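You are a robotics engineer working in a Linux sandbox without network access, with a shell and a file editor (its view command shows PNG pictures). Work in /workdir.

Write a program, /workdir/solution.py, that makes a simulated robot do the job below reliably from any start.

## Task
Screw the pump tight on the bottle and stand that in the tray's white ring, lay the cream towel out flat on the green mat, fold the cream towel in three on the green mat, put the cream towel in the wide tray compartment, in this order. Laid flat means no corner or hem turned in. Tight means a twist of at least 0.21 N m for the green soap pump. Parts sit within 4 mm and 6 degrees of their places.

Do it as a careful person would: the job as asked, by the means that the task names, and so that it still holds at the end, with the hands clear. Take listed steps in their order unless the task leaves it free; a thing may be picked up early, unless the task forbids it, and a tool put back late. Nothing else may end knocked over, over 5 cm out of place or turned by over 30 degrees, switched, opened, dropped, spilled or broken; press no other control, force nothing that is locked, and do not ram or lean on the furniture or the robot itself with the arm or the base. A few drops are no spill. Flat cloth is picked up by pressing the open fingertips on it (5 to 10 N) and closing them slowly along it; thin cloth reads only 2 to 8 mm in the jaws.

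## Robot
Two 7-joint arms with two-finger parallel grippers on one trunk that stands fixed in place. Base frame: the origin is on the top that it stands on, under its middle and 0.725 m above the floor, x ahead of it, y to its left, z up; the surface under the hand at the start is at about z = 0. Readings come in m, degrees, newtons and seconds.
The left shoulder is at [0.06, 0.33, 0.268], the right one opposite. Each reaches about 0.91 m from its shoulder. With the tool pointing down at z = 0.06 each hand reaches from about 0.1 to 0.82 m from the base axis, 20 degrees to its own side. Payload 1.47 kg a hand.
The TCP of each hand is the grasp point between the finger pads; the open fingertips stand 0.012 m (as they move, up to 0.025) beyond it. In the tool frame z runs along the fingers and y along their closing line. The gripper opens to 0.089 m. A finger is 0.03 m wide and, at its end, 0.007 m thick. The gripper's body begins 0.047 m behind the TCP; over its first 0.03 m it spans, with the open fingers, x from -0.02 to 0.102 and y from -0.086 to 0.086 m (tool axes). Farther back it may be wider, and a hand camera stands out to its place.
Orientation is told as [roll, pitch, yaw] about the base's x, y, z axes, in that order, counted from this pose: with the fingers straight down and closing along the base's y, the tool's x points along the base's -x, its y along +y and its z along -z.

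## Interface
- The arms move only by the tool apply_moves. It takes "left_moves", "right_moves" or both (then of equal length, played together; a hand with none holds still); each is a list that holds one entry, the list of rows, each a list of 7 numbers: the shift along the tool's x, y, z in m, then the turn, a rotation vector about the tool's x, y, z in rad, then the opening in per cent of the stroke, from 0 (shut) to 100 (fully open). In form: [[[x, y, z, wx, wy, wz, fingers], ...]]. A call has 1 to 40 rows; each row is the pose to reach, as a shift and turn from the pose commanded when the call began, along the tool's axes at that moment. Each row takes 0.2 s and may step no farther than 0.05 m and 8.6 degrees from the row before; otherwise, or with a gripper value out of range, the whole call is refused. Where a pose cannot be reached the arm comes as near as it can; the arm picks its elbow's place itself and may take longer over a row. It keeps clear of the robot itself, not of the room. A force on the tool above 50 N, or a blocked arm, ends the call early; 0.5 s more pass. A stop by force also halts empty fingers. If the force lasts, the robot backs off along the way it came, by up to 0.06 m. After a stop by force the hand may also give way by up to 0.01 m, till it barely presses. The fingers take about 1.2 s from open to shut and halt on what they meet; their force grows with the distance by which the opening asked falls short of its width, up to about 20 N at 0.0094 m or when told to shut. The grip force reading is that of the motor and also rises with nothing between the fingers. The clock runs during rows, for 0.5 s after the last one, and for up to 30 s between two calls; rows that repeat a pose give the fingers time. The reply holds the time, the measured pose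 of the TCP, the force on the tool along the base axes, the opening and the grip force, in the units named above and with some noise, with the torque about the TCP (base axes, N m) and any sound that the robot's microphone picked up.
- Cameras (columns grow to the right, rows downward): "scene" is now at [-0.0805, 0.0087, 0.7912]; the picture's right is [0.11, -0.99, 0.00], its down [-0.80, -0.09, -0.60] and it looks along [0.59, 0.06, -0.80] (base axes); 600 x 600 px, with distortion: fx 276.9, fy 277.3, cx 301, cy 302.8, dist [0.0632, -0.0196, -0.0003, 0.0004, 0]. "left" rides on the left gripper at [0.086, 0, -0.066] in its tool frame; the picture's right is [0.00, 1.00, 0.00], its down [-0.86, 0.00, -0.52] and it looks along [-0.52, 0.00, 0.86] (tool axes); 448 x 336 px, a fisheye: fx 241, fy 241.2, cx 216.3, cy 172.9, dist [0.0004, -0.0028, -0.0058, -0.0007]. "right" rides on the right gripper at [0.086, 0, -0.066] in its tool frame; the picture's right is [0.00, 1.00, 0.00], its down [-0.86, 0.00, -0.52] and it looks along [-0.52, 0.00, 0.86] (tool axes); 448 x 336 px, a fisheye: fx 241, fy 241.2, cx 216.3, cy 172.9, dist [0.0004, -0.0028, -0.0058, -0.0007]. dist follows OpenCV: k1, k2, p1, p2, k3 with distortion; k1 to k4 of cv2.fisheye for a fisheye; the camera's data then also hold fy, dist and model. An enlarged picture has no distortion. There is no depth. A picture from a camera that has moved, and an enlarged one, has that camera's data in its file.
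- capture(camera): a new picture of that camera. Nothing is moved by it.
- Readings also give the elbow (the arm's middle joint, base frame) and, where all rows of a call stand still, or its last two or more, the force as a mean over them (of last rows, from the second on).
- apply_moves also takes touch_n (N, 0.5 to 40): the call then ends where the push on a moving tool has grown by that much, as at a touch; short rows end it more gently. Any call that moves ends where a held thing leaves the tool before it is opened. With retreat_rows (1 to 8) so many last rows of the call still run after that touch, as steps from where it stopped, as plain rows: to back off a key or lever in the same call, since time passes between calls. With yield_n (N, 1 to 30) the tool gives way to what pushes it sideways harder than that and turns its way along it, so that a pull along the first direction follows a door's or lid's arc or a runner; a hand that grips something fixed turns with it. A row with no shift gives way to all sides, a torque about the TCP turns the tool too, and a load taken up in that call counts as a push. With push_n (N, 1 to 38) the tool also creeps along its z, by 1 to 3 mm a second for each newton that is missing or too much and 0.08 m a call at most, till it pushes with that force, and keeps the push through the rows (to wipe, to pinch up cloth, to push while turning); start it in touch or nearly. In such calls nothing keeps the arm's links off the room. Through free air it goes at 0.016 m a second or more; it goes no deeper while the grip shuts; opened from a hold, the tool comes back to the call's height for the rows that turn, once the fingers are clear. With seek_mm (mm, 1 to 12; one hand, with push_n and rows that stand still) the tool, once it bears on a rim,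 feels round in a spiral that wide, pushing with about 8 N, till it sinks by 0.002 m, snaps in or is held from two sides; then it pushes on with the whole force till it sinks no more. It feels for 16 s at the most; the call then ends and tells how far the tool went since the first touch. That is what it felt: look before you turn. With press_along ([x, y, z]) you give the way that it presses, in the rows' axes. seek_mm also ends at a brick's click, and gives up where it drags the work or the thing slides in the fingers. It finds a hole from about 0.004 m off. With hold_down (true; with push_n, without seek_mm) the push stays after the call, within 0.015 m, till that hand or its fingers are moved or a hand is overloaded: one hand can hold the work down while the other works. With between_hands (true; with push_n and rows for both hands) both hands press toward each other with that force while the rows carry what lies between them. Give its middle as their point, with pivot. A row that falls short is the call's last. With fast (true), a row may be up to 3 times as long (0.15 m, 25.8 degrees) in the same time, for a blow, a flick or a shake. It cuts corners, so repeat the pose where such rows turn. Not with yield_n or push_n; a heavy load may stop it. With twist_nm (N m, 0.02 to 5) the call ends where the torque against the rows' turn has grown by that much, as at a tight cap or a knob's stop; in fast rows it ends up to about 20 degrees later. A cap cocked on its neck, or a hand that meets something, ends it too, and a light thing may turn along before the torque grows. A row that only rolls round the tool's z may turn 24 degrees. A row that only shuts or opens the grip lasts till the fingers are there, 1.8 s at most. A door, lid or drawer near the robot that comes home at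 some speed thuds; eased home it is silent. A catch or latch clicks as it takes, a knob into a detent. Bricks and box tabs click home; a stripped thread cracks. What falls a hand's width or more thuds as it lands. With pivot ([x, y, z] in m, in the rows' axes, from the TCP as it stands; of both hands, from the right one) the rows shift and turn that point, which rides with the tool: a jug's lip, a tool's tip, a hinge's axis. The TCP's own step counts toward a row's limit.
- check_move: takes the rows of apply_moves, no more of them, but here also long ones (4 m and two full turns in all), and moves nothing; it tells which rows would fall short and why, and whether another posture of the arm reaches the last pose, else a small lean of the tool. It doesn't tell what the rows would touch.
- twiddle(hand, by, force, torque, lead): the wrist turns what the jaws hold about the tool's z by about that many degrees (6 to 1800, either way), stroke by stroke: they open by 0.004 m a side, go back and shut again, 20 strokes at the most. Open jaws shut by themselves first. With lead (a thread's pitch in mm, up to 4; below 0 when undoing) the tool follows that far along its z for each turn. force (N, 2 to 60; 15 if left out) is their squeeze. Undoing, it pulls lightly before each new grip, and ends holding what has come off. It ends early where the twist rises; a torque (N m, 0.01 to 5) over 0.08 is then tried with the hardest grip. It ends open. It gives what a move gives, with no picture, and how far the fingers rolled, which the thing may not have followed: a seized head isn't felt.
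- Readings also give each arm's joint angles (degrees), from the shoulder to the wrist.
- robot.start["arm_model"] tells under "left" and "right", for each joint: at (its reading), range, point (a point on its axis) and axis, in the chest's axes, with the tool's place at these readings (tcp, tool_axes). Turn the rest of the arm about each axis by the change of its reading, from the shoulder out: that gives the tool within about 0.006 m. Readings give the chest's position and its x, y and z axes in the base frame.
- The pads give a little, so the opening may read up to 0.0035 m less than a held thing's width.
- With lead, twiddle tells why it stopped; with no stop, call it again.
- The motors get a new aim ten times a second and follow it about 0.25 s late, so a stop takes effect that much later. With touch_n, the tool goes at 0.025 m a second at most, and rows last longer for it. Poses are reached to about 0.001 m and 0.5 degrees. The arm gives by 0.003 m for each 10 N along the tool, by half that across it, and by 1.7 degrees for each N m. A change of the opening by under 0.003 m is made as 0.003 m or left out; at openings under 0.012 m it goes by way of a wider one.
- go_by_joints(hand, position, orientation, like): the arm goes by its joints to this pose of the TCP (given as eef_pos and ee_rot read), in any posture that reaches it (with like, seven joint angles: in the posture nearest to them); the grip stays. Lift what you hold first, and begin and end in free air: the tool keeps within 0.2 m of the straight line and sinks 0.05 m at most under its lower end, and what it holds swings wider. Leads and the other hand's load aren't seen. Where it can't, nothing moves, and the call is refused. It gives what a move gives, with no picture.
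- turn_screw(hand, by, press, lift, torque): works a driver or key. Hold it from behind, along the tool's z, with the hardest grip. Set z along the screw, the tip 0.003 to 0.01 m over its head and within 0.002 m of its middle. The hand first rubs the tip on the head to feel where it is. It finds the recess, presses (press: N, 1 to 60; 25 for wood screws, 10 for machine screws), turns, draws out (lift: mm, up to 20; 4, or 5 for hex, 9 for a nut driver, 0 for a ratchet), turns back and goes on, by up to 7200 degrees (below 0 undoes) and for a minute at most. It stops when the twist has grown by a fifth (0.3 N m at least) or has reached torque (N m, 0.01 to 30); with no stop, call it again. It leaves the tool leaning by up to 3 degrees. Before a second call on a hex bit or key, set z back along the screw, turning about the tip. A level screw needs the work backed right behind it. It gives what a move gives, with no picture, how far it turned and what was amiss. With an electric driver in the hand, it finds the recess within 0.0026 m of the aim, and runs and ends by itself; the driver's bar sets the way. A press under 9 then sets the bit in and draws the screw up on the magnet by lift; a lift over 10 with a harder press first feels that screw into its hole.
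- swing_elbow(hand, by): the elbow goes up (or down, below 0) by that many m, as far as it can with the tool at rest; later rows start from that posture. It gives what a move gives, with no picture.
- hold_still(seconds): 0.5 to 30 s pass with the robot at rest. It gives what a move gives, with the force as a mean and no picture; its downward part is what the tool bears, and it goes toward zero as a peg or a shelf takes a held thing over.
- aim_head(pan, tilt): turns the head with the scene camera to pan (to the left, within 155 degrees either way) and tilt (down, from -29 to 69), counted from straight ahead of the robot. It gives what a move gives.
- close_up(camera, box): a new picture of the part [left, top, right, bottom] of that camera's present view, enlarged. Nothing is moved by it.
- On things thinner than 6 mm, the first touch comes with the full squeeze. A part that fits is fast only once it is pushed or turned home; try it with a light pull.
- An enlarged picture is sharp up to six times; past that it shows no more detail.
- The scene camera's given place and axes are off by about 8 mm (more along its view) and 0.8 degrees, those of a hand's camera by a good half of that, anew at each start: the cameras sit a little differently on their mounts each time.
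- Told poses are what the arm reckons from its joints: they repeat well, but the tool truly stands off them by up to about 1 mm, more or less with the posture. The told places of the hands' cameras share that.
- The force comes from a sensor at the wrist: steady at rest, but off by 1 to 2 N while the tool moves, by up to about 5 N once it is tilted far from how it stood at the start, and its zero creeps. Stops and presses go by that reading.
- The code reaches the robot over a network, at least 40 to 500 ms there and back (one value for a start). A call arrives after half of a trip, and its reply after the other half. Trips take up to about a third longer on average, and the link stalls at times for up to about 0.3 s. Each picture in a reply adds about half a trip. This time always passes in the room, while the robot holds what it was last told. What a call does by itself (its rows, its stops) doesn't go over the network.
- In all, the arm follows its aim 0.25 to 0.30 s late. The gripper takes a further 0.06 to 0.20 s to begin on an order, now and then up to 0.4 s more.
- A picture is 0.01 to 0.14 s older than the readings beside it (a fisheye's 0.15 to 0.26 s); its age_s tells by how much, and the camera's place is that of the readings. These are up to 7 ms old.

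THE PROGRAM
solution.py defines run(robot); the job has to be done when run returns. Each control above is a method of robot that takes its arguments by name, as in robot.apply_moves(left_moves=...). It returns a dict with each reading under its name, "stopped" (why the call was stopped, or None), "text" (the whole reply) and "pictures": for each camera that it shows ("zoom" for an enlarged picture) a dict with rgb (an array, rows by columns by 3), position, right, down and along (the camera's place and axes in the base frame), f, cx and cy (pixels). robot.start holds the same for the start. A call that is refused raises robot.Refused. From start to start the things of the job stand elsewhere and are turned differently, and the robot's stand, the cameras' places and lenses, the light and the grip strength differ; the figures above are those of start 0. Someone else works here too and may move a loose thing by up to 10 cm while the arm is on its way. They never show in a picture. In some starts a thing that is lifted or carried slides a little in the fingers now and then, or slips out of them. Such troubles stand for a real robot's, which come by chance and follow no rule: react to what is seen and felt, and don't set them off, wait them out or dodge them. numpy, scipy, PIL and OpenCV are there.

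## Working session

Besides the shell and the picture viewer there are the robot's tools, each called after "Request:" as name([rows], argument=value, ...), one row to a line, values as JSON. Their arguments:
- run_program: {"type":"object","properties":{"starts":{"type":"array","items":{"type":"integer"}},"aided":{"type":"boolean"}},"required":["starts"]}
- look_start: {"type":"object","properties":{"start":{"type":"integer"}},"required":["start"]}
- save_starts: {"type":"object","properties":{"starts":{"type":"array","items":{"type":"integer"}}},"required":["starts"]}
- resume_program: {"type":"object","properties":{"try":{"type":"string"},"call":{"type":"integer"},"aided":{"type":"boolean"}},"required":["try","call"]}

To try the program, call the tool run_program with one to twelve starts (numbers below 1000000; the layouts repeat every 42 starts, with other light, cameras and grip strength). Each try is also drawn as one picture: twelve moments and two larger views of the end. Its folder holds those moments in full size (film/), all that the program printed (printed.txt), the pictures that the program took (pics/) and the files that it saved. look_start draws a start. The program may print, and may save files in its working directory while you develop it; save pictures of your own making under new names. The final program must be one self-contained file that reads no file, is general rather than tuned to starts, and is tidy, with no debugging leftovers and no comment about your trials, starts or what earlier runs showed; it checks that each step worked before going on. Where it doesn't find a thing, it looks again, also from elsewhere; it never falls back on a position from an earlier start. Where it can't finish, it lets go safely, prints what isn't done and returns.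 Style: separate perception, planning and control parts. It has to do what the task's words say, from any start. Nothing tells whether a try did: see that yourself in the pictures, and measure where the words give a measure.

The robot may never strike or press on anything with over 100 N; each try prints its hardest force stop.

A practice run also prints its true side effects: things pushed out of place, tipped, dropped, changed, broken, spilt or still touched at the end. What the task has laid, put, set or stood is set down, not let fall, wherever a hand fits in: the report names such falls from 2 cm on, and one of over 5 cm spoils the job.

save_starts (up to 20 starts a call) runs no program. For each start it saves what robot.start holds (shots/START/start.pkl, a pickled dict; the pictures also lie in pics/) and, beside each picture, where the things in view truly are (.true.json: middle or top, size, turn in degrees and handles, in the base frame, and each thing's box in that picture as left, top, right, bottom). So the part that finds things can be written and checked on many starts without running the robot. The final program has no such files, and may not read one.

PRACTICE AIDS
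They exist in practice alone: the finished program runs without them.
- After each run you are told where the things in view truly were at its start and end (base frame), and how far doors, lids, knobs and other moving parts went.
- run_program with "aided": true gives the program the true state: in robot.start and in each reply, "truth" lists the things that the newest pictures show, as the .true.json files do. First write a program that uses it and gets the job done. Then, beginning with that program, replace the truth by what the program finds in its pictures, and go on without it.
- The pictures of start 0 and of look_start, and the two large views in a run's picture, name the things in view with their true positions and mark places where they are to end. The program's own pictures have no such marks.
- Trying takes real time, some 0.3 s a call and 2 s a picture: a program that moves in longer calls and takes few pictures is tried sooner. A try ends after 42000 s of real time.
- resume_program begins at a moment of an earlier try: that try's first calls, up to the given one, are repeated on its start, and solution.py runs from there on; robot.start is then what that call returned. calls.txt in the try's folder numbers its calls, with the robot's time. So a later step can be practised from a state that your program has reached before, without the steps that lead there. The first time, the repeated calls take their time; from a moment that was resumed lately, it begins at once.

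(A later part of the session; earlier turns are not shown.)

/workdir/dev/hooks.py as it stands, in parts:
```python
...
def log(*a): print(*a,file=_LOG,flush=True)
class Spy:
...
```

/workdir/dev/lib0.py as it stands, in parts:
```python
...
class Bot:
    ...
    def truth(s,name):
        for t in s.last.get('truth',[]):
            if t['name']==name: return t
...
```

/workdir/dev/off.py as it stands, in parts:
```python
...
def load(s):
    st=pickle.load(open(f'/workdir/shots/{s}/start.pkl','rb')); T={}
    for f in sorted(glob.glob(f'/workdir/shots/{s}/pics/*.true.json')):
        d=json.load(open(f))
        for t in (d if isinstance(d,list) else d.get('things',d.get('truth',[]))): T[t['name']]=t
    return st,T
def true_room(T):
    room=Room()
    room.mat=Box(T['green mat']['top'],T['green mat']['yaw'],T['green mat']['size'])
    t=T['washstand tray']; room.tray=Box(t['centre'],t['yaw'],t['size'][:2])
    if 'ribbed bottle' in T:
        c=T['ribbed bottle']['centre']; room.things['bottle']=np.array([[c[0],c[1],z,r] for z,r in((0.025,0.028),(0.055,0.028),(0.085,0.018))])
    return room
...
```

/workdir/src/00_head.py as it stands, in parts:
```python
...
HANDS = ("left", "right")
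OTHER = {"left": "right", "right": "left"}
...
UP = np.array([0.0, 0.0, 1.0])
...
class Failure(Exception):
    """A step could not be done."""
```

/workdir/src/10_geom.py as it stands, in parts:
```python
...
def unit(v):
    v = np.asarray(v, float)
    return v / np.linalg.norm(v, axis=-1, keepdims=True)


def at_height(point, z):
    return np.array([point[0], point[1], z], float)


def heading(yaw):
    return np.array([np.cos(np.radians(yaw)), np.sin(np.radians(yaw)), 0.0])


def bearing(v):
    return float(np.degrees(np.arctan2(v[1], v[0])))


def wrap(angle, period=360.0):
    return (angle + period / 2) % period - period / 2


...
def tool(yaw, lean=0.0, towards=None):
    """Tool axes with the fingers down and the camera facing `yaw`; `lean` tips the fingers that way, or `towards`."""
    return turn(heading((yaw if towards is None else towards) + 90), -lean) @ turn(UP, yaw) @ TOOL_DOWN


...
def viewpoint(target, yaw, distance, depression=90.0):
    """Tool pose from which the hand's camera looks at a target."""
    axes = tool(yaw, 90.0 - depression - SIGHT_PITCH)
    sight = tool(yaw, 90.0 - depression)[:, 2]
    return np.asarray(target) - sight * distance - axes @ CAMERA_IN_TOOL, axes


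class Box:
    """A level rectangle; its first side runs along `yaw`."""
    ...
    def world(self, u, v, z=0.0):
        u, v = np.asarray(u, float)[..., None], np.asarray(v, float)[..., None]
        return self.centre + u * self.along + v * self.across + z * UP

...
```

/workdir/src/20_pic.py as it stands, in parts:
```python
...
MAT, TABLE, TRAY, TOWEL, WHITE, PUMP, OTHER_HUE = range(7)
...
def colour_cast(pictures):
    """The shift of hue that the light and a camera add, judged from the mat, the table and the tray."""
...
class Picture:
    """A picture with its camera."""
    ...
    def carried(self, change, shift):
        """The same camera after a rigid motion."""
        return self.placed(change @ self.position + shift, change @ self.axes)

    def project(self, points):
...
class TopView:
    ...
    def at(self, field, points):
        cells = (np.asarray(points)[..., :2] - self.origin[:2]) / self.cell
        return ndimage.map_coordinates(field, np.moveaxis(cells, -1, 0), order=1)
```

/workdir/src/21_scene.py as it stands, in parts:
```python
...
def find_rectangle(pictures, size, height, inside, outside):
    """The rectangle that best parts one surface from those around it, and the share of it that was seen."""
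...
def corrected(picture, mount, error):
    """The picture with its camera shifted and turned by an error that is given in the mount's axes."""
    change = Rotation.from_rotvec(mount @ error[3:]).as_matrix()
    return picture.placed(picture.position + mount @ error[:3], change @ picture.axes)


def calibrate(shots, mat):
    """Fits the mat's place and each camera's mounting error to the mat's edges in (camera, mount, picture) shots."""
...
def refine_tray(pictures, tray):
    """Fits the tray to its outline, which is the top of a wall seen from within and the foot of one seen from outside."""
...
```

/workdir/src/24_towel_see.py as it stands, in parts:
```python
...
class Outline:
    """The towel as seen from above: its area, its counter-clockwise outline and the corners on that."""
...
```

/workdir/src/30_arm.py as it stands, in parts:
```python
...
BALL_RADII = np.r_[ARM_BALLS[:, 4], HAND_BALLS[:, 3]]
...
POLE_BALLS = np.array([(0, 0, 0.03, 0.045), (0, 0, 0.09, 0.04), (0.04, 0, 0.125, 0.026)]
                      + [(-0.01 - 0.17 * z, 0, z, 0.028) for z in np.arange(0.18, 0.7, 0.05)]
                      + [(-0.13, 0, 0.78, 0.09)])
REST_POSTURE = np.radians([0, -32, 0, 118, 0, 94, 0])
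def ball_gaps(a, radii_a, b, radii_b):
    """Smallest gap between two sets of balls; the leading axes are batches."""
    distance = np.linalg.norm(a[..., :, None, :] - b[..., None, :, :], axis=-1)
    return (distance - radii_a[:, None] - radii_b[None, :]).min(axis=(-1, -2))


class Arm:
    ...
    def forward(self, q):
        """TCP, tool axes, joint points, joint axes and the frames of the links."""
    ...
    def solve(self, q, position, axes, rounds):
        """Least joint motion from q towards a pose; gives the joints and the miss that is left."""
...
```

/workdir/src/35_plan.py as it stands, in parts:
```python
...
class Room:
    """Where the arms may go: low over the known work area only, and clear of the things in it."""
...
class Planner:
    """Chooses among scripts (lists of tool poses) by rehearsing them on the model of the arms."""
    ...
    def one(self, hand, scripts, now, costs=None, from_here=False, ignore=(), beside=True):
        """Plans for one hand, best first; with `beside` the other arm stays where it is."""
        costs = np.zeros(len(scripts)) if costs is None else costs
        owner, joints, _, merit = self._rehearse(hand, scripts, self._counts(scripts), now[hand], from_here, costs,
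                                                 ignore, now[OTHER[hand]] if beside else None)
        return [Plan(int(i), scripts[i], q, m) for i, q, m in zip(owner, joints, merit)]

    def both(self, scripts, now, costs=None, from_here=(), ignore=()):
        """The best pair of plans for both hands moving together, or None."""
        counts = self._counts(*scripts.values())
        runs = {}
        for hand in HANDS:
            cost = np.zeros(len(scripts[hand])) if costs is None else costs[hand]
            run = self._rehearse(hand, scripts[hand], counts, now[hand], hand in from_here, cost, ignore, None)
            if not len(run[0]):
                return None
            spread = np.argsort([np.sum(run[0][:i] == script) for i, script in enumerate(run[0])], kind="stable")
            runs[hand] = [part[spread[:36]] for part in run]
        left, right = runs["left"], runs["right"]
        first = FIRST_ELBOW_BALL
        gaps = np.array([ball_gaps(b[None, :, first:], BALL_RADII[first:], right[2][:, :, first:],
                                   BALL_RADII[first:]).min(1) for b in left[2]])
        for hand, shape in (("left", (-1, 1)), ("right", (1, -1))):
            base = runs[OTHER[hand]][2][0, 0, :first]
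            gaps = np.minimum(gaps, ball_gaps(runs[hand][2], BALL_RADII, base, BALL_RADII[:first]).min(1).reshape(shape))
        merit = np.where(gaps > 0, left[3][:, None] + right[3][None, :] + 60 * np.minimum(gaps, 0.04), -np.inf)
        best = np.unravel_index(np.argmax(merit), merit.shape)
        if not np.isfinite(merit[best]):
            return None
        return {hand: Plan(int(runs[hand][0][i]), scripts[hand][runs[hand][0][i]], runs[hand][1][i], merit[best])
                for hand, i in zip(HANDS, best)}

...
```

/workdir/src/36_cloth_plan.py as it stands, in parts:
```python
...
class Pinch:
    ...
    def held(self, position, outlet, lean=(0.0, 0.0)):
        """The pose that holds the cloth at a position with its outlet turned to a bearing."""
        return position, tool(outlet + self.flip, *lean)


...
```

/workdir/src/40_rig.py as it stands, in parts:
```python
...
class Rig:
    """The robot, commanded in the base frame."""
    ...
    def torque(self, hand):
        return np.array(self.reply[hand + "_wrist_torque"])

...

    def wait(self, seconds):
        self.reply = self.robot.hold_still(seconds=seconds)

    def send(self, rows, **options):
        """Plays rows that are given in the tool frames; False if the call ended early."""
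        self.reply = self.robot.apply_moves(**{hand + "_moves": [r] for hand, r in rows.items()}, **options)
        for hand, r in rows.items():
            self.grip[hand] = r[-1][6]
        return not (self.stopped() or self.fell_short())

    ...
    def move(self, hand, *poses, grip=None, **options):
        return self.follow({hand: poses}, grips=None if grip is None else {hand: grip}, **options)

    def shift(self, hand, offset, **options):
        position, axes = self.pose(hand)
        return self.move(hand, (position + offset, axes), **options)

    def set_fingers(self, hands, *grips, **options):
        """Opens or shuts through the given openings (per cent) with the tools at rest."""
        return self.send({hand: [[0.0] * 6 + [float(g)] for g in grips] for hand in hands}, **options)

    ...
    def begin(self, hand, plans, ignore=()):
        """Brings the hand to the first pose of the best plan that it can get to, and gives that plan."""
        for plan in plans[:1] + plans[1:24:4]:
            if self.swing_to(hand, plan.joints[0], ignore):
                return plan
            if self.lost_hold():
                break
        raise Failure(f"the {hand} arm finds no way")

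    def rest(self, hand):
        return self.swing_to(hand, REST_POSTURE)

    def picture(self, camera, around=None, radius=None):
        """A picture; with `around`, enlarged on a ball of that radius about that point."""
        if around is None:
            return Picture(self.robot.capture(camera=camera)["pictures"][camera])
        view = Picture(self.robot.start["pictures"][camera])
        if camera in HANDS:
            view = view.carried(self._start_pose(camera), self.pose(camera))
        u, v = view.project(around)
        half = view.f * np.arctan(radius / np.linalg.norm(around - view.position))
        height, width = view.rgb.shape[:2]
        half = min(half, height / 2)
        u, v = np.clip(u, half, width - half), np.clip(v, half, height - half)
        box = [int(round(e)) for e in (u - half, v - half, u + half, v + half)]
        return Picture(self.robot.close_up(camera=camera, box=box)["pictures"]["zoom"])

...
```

View /workdir/v/a.png

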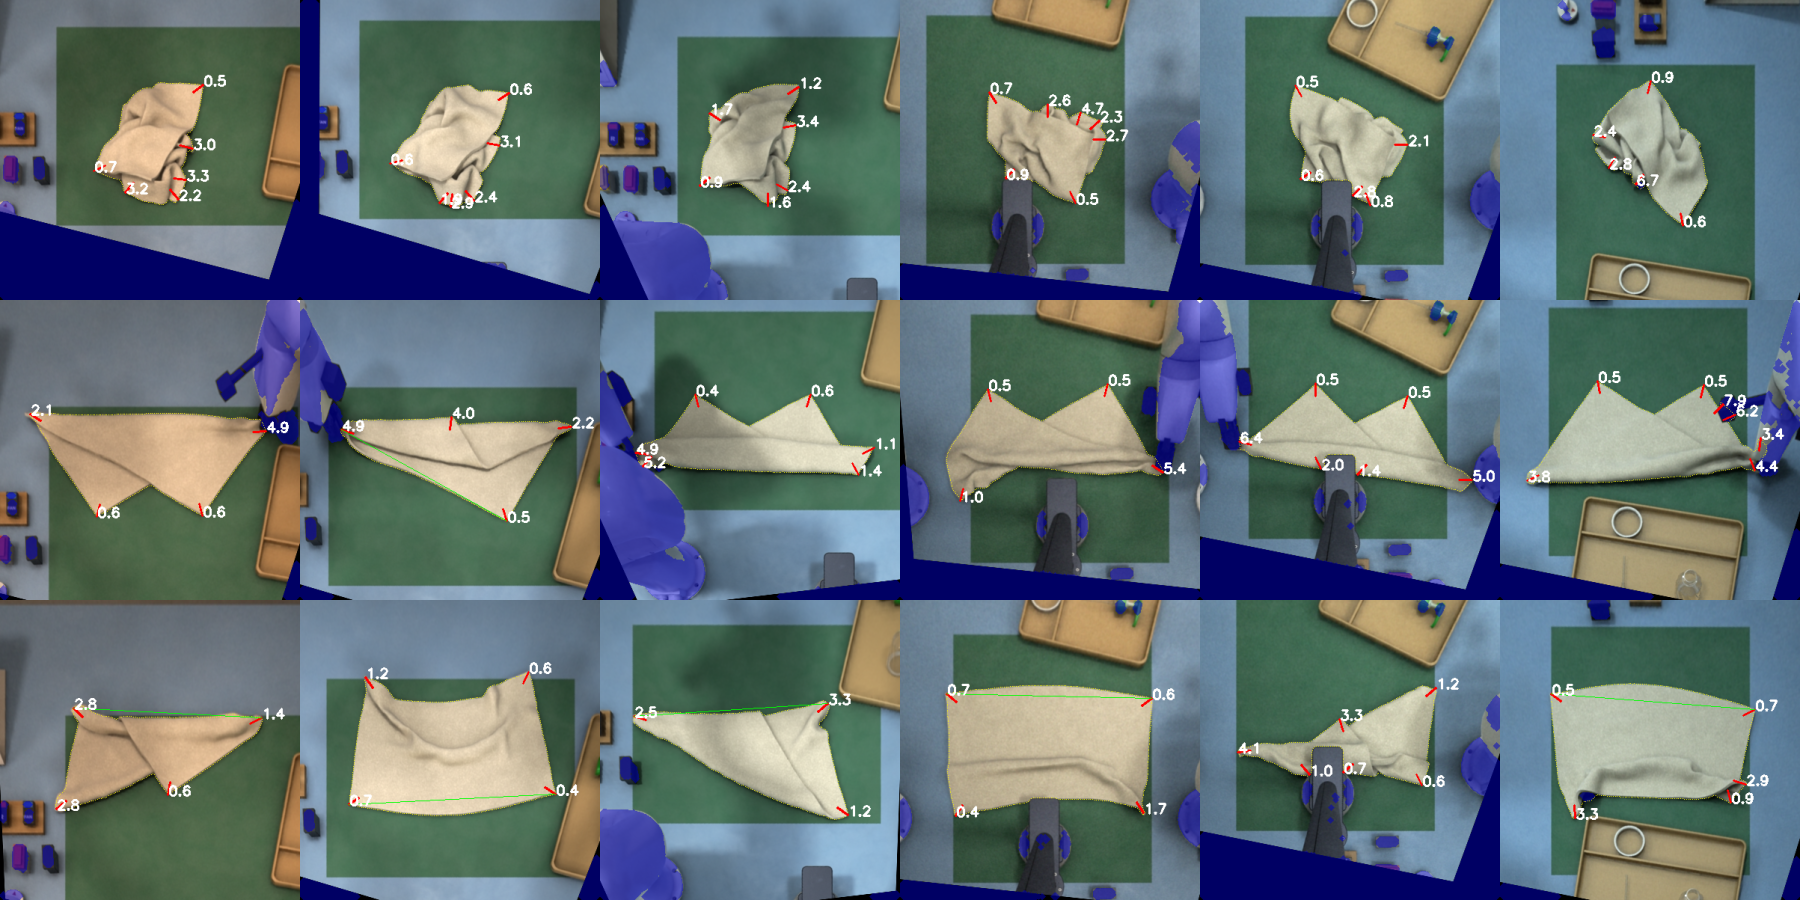

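```bash
cd /workdir; python3 - <<'EOF'
p='src/40_rig.py'; s=open(p).read()
a=s.index('    def picture(self'); s=s[:a].rstrip()+'\n\n\n'
open(p,'w').write(s)
EOF
cat > src/45_eyes.py <<'EOF'
class Eyes:
    """Takes pictures, moving a hand's camera where that is needed, and hands them to the perception."""

    def __init__(self, rig):
        self.rig, self.planner, self.room = rig, rig.planner, rig.planner.room
        self.errors = {camera: np.zeros(6) for camera in MOUNT_ERROR}
        self.whole = {camera: (self._place(camera), Picture(data)) for camera, data in rig.reply["pictures"].items()}
        self.casts = {camera: colour_cast([picture]) for camera, (_, picture) in self.whole.items()}

    def _place(self, camera):
        return self.rig.pose(camera) if camera in HANDS else (np.zeros(3), np.eye(3))

    def _camera(self, camera):
        """The camera's last whole picture, as if it were taken from where the camera is now."""
        (then, then_axes), picture = self.whole[camera]
        now, axes = self._place(camera)
        return picture.carried(axes @ then_axes.T, now - axes @ then_axes.T @ then)

    def _capture(self, camera):
        picture = Picture(self.rig.robot.capture(camera=camera)["pictures"][camera], self.casts[camera])
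        self.whole[camera] = self._place(camera), picture
        return picture

    def picture(self, camera, around=None, radius=None):
        """A picture from the calibrated camera; with `around`, enlarged on a ball of that radius about that point."""
        view = self._camera(camera)
        if around is None:
            return corrected(self._capture(camera), view.axes, self.errors[camera])
        height, width = view.rgb.shape[:2]
        half = min(view.f * np.arctan(radius / np.linalg.norm(around - view.position)), height / 2)
        u, v = np.clip(view.project(around), half, np.array([width, height]) - half)
        box = [int(round(edge)) for edge in (u - half, v - half, u + half, v + half)]
        data = self.rig.robot.close_up(camera=camera, box=box)["pictures"]["zoom"]
        return corrected(Picture(data, self.casts[camera]), view.axes, self.errors[camera])

    def visit(self, hand, target, distance, yaws=range(0, 360, 30), steepest=90):
        """Brings a hand's camera to look at a target; False if the arm finds no such view."""
        views = [(yaw, steepest - less, more) for yaw in yaws for less in (0, 15, 30, 45) for more in (1.0, 1.2)]
        scripts = [[viewpoint(target, yaw, distance * more, depression)] for yaw, depression, more in views]
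        costs = [(steepest - depression) / 15 + 3 * (more - 1) for _, depression, more in views]
        if not self.rig.begin(hand, self.planner.one(hand, scripts, self.rig.joints(), costs)):
            return False
        self.rig.set_fingers([hand], *[self.rig.grip[hand]] * 2)
        return True

    def survey(self):
        """Finds the mat and the tray, and calibrates all cameras on the mat's edges."""
        rig, room = self.rig, self.room
        shots = [(camera, picture.axes, Picture(picture.data, self.casts[camera])) for camera, (_, picture) in self.whole.items()]

        def shoot(camera):
            picture = self._capture(camera)
            shots.append((camera, picture.axes, picture))
        for hand in HANDS:
            rig.rest(hand)
        for camera in MOUNT_ERROR:
            shoot(camera)
        for pan in (None, 0, 45, -45):
            if pan is not None:
                rig.aim_head(pan, 55)
                shoot("scene")
            pictures = [shot[2] for shot in shots]
            mat, mat_seen = find_rectangle(pictures, MAT_SIZE, 0.0, MAT, [TABLE])
            tray, tray_seen = find_rectangle(pictures, TRAY_SIZE, 0.012, TRAY, [MAT, TABLE])
            if mat_seen > 0.3 and tray_seen > 0.6:
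                break
        else:
            raise Failure("the mat or the tray is not in sight")
        room.mat, room.tray = mat, tray
        room.things["survey"] = np.array([[*tray.centre[:2], 0.0, 0.24]])
        target = at_height(mat.centre, 0.0) + [max(0.0, 0.25 - mat.centre[0]), 0, 0]
        for hand in HANDS:
            for yaw in (90, 180, 270):
                if self.visit(hand, target, 0.42, (yaw - 15, yaw, yaw + 15)):
                    shoot(hand)
            rig.rest(hand)
        del room.things["survey"]
        self.casts = {camera: colour_cast([p for c, _, p in shots if c == camera]) for camera in MOUNT_ERROR}
        shots = [(camera, mount, Picture(picture.data, self.casts[camera])) for camera, mount, picture in shots]
        room.mat, self.errors = calibrate(shots, mat)
        self.overviews = [corrected(picture, mount, self.errors[camera]) for camera, mount, picture in shots]
        room.tray = refine_tray(self.overviews, tray)

    def hidden(self, picture, camera):
        """Tells which points the robot's own parts hide from a camera."""
        joints = self.rig.joints()
        parts = [POLE_BALLS + [0, 0, 0, 0.012], [[0.06, 0.33 * side, 0.0, 0.08] for side in (1, -1)], [[0, 0, 0.0, 0.052]]]
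        parts += [np.column_stack([self.planner.arms[hand].balls(joints[hand][None])[0], BALL_RADII + 0.008])
                  for hand in HANDS if hand != camera]
        balls = np.vstack(parts)
        balls = balls[np.linalg.norm(balls[:, :3] - picture.position, axis=1) > 0.15]
        return lambda points: behind_balls(picture.position, points, balls)

    def towel(self, camera="scene", around=None, radius=0.36):
        """The towel's outline; by default all of the mat is looked at."""
        around = self.room.mat.centre if around is None else at_height(around, 0.0)
        picture = self.picture(camera, around, radius) if camera == "scene" else self.picture(camera)
        return Outline(picture, around, radius, self.hidden(picture, camera))


EOF
python3 - <<'EOF'
p='/workdir/src/20_pic.py'; s=open(p).read()
s+='''def behind_balls(eye, points, balls):
    """Which points have one of the balls (x, y, z, radius) between them and the eye."""
    sight, hidden = unit(points - eye).astype(np.float32), np.zeros(points.shape[:-1], bool)
    for ball in balls:
        offset = ball[:3] - eye
        hidden |= sight @ offset.astype(np.float32) > np.sqrt(max(offset @ offset - ball[3] ** 2, 0.0))
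    return hidden


'''
open(p,'w').write(s)
p='/workdir/src/40_rig.py'; s=open(p).read()
s=s.replace('''        """Brings the hand to the first pose of the best plan that it can get to, and gives that plan."""''','''        """Brings the hand to the first pose of the best plan that it can get to; gives that plan, or None."""''')
s=s.replace('''        raise Failure(f"the {hand} arm finds no way")''','''        return None''')
s=s.replace('''    def wait(self, seconds):''','''    def aim_head(self, pan, tilt):
        self.reply = self.robot.aim_head(pan=pan, tilt=tilt)

    def wait(self, seconds):''')
open(p,'w').write(s)
EOF
cat > src/50_pump.py <<'EOF'
# ---------------------------------------------------------------- the job: the pump and the bottle

PICK_LEAN = 20.0
COLLAR_ON_RIM = 0.1055          # heights of the collar's middle over the table, with the bottle on the tray's floor
COLLAR_ON_THREAD = 0.099
COLLAR_SEATED = 0.093
GRIP_ABOVE_COLLAR = 0.016
TIGHT_TWIST = 0.30


class Held:
    """A part with an axis, as it sits in a hand."""

    def __init__(self, pose, point, axis):
        self.point, self.axis = pose[1].T @ (point - pose[0]), pose[1].T @ axis

    def upright(self, point, axes):
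        """The tool pose close to `axes` that stands the part upright at a point."""
        axes = Rotation.align_vectors([UP], [axes @ self.axis])[0].as_matrix() @ axes
        return point - axes @ self.point, axes


def bottle_balls(foot, top=0.09):
    return np.array([[foot[0], foot[1], z, 0.028 if z < 0.07 else 0.02] for z in np.arange(0.025, top, 0.03)])


def search_offsets(spacing):
    """Level offsets at which to feel for a hole, the nearest first."""
    return [np.zeros(3)] + [heading(yaw) * spacing for yaw in (0, 180, 60, 240, 120, 300)] \
        + [heading(yaw) * spacing * 1.73 for yaw in (30, 210, 90, 270, 150, 330)]


class Dispenser:
    """Puts the pump into the bottle, screws it tight and stands the bottle in the ring."""

    def __init__(self, rig, eyes):
        self.rig, self.eyes, self.planner, self.room = rig, eyes, rig.planner, rig.planner.room

    def feel_in(self, hand, place, above, seated, spacing):
        """Lowers a held part at place(offset, height), trying round about until it goes in below `seated`."""
        rig = self.rig
        for offset in search_offsets(spacing):
            rig.move(hand, place(offset, above), step=0.012)
            rig.move(hand, place(offset, seated - 0.006), step=0.0022, touch_n=2.2)
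            if rig.pose(hand)[0][2] < place(offset, seated)[0][2]:
                return True
            rig.move(hand, place(offset, above), step=0.012)
        return False

    def pick_plans(self, hand, pump):
        axes = tool(bearing(-pump.axis), PICK_LEAN)
        grip = pump.collar - axes[:, 2] * 0.0145 + UP * 0.0015
        return self.planner.one(hand, [[(grip + UP * 0.11, axes), (grip, axes), (grip + UP * 0.17, axes)]], self.rig.joints())

    def insertion_plans(self, hand, held, foot):
        scripts = []
        for yaw in range(0, 360, 15):
            axes = tool(yaw, PICK_LEAN - 90)
            above, seated = (held.upright(at_height(foot, z), axes) for z in (0.205, COLLAR_ON_THREAD))
            back = -heading(bearing(above[1][:, 2])) * 0.06
            scripts.append([(above[0] + back, above[1]), above, seated, (seated[0] + back, above[1]), (above[0] + back, above[1])])
        return self.planner.one(hand, scripts, self.rig.joints(), ignore=["bottle"])

    def screw_plans(self, hand, collar, nozzle):
        grip = collar + UP * GRIP_ABOVE_COLLAR
        scripts = [[(grip + UP * 0.11, tool(yaw)), (grip, tool(yaw)), (grip, tool(yaw - 90)), (grip, tool(yaw - 180))]
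                   for yaw in (nozzle, nozzle + 180)]
        return self.planner.one(hand, scripts, self.rig.joints(), ignore=["bottle"])

    def roll(self, hand, angle, step, **options):
        """Rolls the tool clockwise as seen from its back; gives the angle that it went."""
        rig, before = self.rig, self.rig.pose(hand)[1]
        count = int(np.ceil(abs(angle) / step))
        rig.send({hand: [[0, 0, 0, 0, 0, float(np.radians(angle * k / count)), rig.grip[hand]] for k in range(1, count + 1)]}, **options)
        went = bearing((before.T @ rig.pose(hand)[1])[:, 0])
        return angle / 2 + wrap(went - angle / 2)

    def run_down(self, hand):
        """Turns the collar down by half turns while the bottle stands; ends holding it, with the wrist turned back."""
        rig, total = self.rig, 0.0
        start = rig.pose(hand)
        for _ in range(6):
            rig.set_fingers([hand], 0)
            rig.set_fingers([hand], 0, 0, push_n=6)
            top = rig.pose(hand)[0][2]
            went = self.roll(hand, 180, 12, push_n=6, twist_nm=0.2)
            sunk = top - rig.pose(hand)[0][2]
            total += sunk
            self.eyes.note("stroke", (went, sunk, total))
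            rig.set_fingers([hand], 100)
            self.roll(hand, -went, 22)
            rig.move(hand, (start[0] - UP * min(total, 0.006), start[1]))
            if total > 0.0035 and sunk < 0.001:
                break
        rig.set_fingers([hand], 0)

    def handover_plans(self, hand):
        """Plans for lifting the bottle to where the other hand can take its body from the side."""
        rig, holder = self.rig, OTHER[hand]
        now = rig.pose(hand)
        spots = [at_height(now[0], 0) + (np.array([0.42, 0.0, 0.0]) - at_height(now[0], 0)) * share for share in (0, 0.35, 0.7, 1.0)]
        best = None
        for (far, spot), height in itertools.product(enumerate(spots), (0.22, 0.28)):
            grip, yaw = at_height(spot, height), bearing(-now[1][:, 0])
            body = grip - UP * (GRIP_ABOVE_COLLAR + 0.055)
            turns = [tool(yaw), tool(yaw - 90), tool(yaw - 180)]
            mine = [[(at_height(now[0], 0.18), now[1]), (grip, now[1])] + [(grip, axes) for axes in turns]]
            theirs = [[(body - heading(way) * 0.1, tool(way, lean))] * 2 + [(body - heading(way) * 0.004, tool(way, lean))] * 3
                      for way in range(0, 360, 15) for lean in (90,)]
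            plans = self.planner.both({hand: mine, holder: theirs}, rig.joints(), from_here=[hand], ignore=["bottle"], touching=True)
            if plans and (best is None or plans[hand].merit - 0.4 * far - 10 * height > best[0]):
                best = plans[hand].merit - 0.4 * far - 10 * height, plans
        return best and best[1]


EOF
python3 - <<'EOF'
p='/workdir/src/35_plan.py'; s=open(p).read()
s=s.replace('def both(self, scripts, now, costs=None, from_here=(), ignore=()):\n        """The best pair of plans for both hands moving together, or None."""',
 'def both(self, scripts, now, costs=None, from_here=(), ignore=(), touching=False):\n        """The best pair of plans for both hands moving together, or None; `touching` lets the fingers come close."""')
s=s.replace('''        gaps = np.array([ball_gaps(b[None, :, first:], BALL_RADII[first:], right[2][:, :, first:],
                                   BALL_RADII[first:]).min(1) for b in left[2]])''','''        outer = slice(first, -2 if touching else None)
        gaps = np.array([ball_gaps(b[None, :, outer], BALL_RADII[outer], right[2][:, :, outer], BALL_RADII[outer]).min(1)
                         for b in left[2]])''')
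open(p,'w').write(s)
EOF
cat > dev/e8.py <<'EOF'
class P_: pass
def true_pump(spy):
    T=spy.truth; P=T['green soap pump']; p=P_(); c=np.array(P['centre']); h=np.array(T['green soap pump head']['centre'])
    if P['tilt']<30: p.axis=UP; p.nozzle=bearing(h-c)
    else:
        a=heading(P['yaw']+90); p.axis=a*np.sign(a@(h-c))
    p.collar=c+0.034*p.axis; return p
def survey(spy,rig,eyes):
    eyes.survey(); tr=true_room(spy); room=eyes.room
    d=lambda x,y:f'{1000*(x.centre-y.centre)[0]:5.1f} {1000*(x.centre-y.centre)[1]:5.1f} {wrap(x.yaw-y.yaw,180):5.1f}'
    log('SURVEY mat',d(room.mat,tr.mat),'tray',d(room.tray,tr.tray)); log('errors',eyes.errors); room.things.update(tr.things)
    _pk.dump(dict(errors=eyes.errors,casts=eyes.casts),open('cal.pkl','wb'))
    real=eyes.picture
    def picture(*a,**k):
        p=real(*a,**k); _pk.dump(dict(pic=p.data,cast=p.cast,camera=a[0],truth=dict(spy.truth),pose={h:rig.pose(h) for h in HANDS},joints=rig.joints()),open(f'c{spy.n:03d}.pkl','wb')); return p
    eyes.picture=picture
    def note(what,v=None): log('NOTE',what,v); (tp if eyes.stage=='pump' else tw)(spy)
    eyes.note=note
def exp_pump(spy,rig,eyes,var):
    eyes.stage='pump'; D=Dispenser(rig,eyes); T=spy.truth; pump=true_pump(spy); B=at_height(T['ribbed bottle']['centre'],0)
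    t=T['washstand tray']; ring=Box(t['centre'],t['yaw'],[1,1]).world(-0.09,-0.07)
    hand='right' if pump.collar[1]<0.03 else 'left'; o=OTHER[hand]
    eyes.visit(hand,eyes.room.tray.centre,0.36); eyes.picture(hand)
    eyes.visit(hand,ring,0.22); eyes.picture(hand,ring,0.07)
    eyes.visit(hand,B,0.26); eyes.picture(hand,B+UP*0.04,0.07)
    plan=rig.begin(hand,D.pick_plans(hand,pump)); rig.wait(0.5); eyes.picture(hand,pump.collar,0.06)
    pump=true_pump(spy); g,R=D.pick_plans(hand,pump)[0].poses[1]
    rig.move(hand,(g+UP*0.04,R),grip=55); rig.move(hand,(g,R),step=0.015)
    rig.set_fingers([hand],0); held=Held(rig.pose(hand),pump.collar,pump.axis); held.point[1]=0
    rig.move(hand,(g+UP*0.17,R))
    plan=rig.begin(hand,D.insertion_plans(hand,held,B)); rig.wait(0.5); R=plan.poses[0][1]
    p,Rm=rig.pose(hand); eyes.picture(hand,p+Rm@(held.point+held.axis*0.015),0.04); eyes.picture(hand,B+UP*0.05,0.07); eyes.note('before insertion')
    B=at_height(T['ribbed bottle']['centre'],0)
    place=lambda off,z:held.upright(B+off+UP*z,R)
    rig.move(hand,place(0,0.205),place(0,0.115),step=0.02); eyes.note('above')
    eyes.note('felt',D.feel_in(hand,place,0.110,0.1025,0.0017))
    rig.set_fingers([hand],50,70); rig.move(hand,*plan.poses[3:]); eyes.note('released')
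    pump=true_pump(spy)
    plan=rig.begin(hand,D.screw_plans(hand,pump.collar,pump.nozzle)); rig.set_fingers([hand],100,100); eyes.picture(hand,pump.collar,0.07)
    rig.move(hand,plan.poses[1],step=0.025); D.run_down(hand)
    plans=D.handover_plans(hand); log('handover',plans[hand].poses[1][0],plans[o].index*15,plans[hand].merit)
    rig.begin(o,[plans[o]]); rig.move(hand,*plans[hand].poses[:2],step=0.02,rest=2); eyes.note('lifted'); eyes.picture(hand,rig.pose(hand)[0]-UP*0.05,0.07); eyes.picture(o)
    rig.move(o,plans[o].poses[2],step=0.02); rig.set_fingers([o],70,62,0); rig.wait(0.5); eyes.note('held')
    t0=rig.torque(hand)[2]
    went=D.roll(hand,150,5,twist_nm=0.1); rig.wait(0.5); eyes.note('snug',(went,rig.torque(hand)[2]-t0))
    for k in range(14):
        went=D.roll(hand,4,2); rig.wait(0.5); log('TWIST',round(went,1),rig.torque(hand)[2]-t0,rig.torque(o)[2],T['green soap pump']['yaw'],T['ribbed bottle']['yaw'])
        if abs(rig.torque(hand)[2]-t0)>var: break
    rig.set_fingers([o],100); rig.move(o,plans[o].poses[0],step=0.03); rig.rest(o); eyes.note('tight')
    p,R=rig.pose(hand); rig.move(hand,(at_height(ring,0.16)+R[:,0]*0.05,R),step=0.025,rest=2); eyes.picture(hand); eyes.picture(hand,ring+UP*0.04,0.08)
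    B=np.array(T['ribbed bottle']['centre']); eyes.note('over ring')
    rig.move(hand,(at_height(p,0)*0+at_height(ring,0.135),R),step=0.02); rig.move(hand,(at_height(ring,0.1),R),step=0.003,touch_n=2.5); eyes.note('down')
    rig.set_fingers([hand],100); rig.shift(hand,UP*0.12,rest=2); eyes.picture(hand,ring+UP*0.05,0.08)
def run(robot):
    spy=Spy(robot); pl=Planner(robot.start,Room()); rig=Rig(spy,pl); eyes=Eyes(rig)
    x=tuple(spy.truth['washstand tray']['centre'][:2])
    V={(0.563,-0.204):0.3,(0.544,-0.109):0.45,(0.227,0.002):0.7,(0.382,-0.501):0.3,(0.34,-0.32):0.35}
    var=V[min(V,key=lambda k:np.hypot(k[0]-x[0],k[1]-x[1]))]
    try: survey(spy,rig,eyes); exp_pump(spy,rig,eyes,var)
    except Exception: log(_tb.format_exc()); print('EXC')
EOF
cat > /tmp/t4.py <<'EOF'
exec(open('/workdir/dev/off.py').read())
import time
class FakeRig:
    def __init__(s,pl): s.planner=pl; s.q={h:REST_POSTURE.copy() for h in HANDS}
    def joints(s): return s.q
    def pose(s,h):
        p,r=s.planner.arms[h].forward(s.q[h][None])[:2]; return p[0],r[0]
class P_: pass
for s in map(int,sys.argv[1:]):
    st,T=load(s); room=true_room(T); pl=Planner(st,room); t=T['washstand tray']; tb=Box(t['centre'],t['yaw'],[1,1])
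    B=tb.world(0.025,0.07); room.things['bottle']=bottle_balls(B); pump=P_(); pump.axis=heading(t['yaw']+6.5); pump.collar=tb.world(0.023,-0.058,0.02)+0.034*pump.axis
    msg=str(s); t0=time.time()
    for hand in HANDS:
        rig=FakeRig(pl); D=Dispenser(rig,None); msg+=' | '+hand
        P=D.pick_plans(hand,pump); msg+=f' pick {P[0].merit:.1f}' if P else ' NO pick'
        if not P: continue
        P=D.insertion_plans(hand,Held(P[0].poses[1],pump.collar,pump.axis),B); msg+=f' ins {P[0].merit:.1f}' if P else ' NO ins'
        if not P: continue
        P=D.screw_plans(hand,B+UP*0.099,P[0].index*15+90); msg+=f' screw {P[0].merit:.1f}' if P else ' NO screw'
        if not P: continue
        rig.q[hand]=pl.arms[hand].solve(P[0].joints[0][None],P[0].poses[1][0][None],P[0].poses[1][1][None],10)[0][0]
        H=D.handover_plans(hand); msg+=f' hand {H[hand].merit:.1f} {H[hand].poses[1][0].round(2)} {H[OTHER[hand]].index*15}' if H else ' NO hand'
    print(msg,f'{time.time()-t0:.0f}s',flush=True)
EOF
(python3 /tmp/t4.py 0 2 12 29 40 13 6 41 > /tmp/o1 2>&1 &  python3 /tmp/t4.py 1 17 36 11 38 10 35 24 > /tmp/o2 2>&1; wait); cat /tmp/o1 /tmp/o2
```

```text
0 | left pick 3.5 ins 4.0 screw 3.9 hand 10.5 [ 0.5  -0.16  0.22] 60 | right pick 4.0 ins 4.2 screw 4.2 hand 10.6 [ 0.5  -0.16  0.22] 285 3s
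2 | left NO pick | right pick 4.4 ins 4.1 screw 4.2 hand 11.1 [ 0.39 -0.17  0.22] 270 1s
12 | left NO pick | right NO pick 0s
29 | left NO pick | right pick 2.4 ins 4.2 screw 4.4 hand 10.1 [ 0.38 -0.37  0.22] 270 1s
40 | left NO pick | right pick 4.3 ins 4.1 screw 4.2 hand 10.3 [ 0.62 -0.18  0.22] 345 1s
13 | left pick 4.4 ins 4.1 screw 4.1 hand 9.9 [0.23 0.13 0.22] 105 | right pick 4.4 ins 4.2 screw 4.2 hand 10.9 [0.29 0.08 0.22] 255 2s
6 | left pick 3.5 ins 4.0 NO screw | right pick 4.4 ins 4.1 screw 3.7 hand 9.7 [ 0.3  -0.3   0.22] 270 1s
41 | left pick 3.8 ins 4.2 screw 4.2 hand 10.6 [0.55 0.1  0.22] 75 | right pick 4.0 ins 4.0 screw 3.9 hand 10.5 [0.55 0.1  0.22] 0 2s
1 | left pick 3.1 ins 3.9 NO screw | right pick 4.3 ins 4.1 screw 4.3 hand 10.4 [ 0.61 -0.15  0.22] 345 1s
17 | left NO pick | right pick 4.3 ins 4.2 screw 4.2 hand 10.5 [ 0.5  -0.22  0.22] 285 1s
36 | left pick 3.7 ins 4.2 screw 4.3 hand 10.8 [ 0.46 -0.03  0.22] 75 | right pick 4.1 ins 4.2 screw 4.2 hand 10.8 [ 0.46 -0.03  0.22] 285 2s
11 | left pick 3.5 ins 4.2 screw 4.4 hand 10.6 [ 0.19 -0.06  0.22] 120 | right pick 3.9 ins 4.1 screw 4.1 hand 10.4 [ 0.19 -0.06  0.22] 240 2s
38 | left pick 4.3 ins 4.0 screw 3.4 hand 10.7 [0.27 0.09 0.22] 105 | right NO pick 1s
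10 | left pick 4.2 ins 4.1 screw 4.1 hand 10.6 [0.58 0.03 0.22] 15 | right pick 4.2 ins 4.0 screw 4.1 hand 10.5 [0.58 0.03 0.22] 315 2s
35 | left pick 3.9 ins 4.1 screw 4.3 hand 10.8 [0.49 0.01 0.22] 75 | right NO pick 1s
24 | left NO pick | right pick 4.3 ins 4.2 screw 4.2 hand 10.6 [ 0.49 -0.16  0.22] 285 1s
```

```bash
cd /workdir; ls; wc -l src/*.py dev/*.py; cat mk.sh
```

```text
__pycache__
dev
geo.py
m1.py
mk.sh
mont.py
pics
runs
s2.py
shots
solution.py
src
start0
survey.py
tile.py
v
   27 src/00_head.py
   83 src/10_geom.py
  107 src/20_pic.py
  109 src/21_scene.py
  145 src/24_towel_see.py
  117 src/30_arm.py
  148 src/35_plan.py
   75 src/36_cloth_plan.py
  115 src/40_rig.py
  100 src/45_eyes.py
  115 src/50_pump.py
  126 src/60_towel.py
   23 dev/e1.py
   23 dev/e2.py
   17 dev/e3.py
   26 dev/e4.py
   80 dev/e5.py
   82 dev/e6.py
   24 dev/e7.py
   60 dev/e8.py
   48 dev/hooks.py
   15 dev/kin0.py
   96 dev/lib0.py
   40 dev/off.py
   18 dev/ov.py
   22 dev/track_test.py
 1841 total
#!/bin/bash
# mk.sh experiment.py : library + hooks + experiment
cd /workdir; cat src/[0-8]*.py dev/hooks.py "$@" > solution.py; python3 -m py_compile solution.py && date
```

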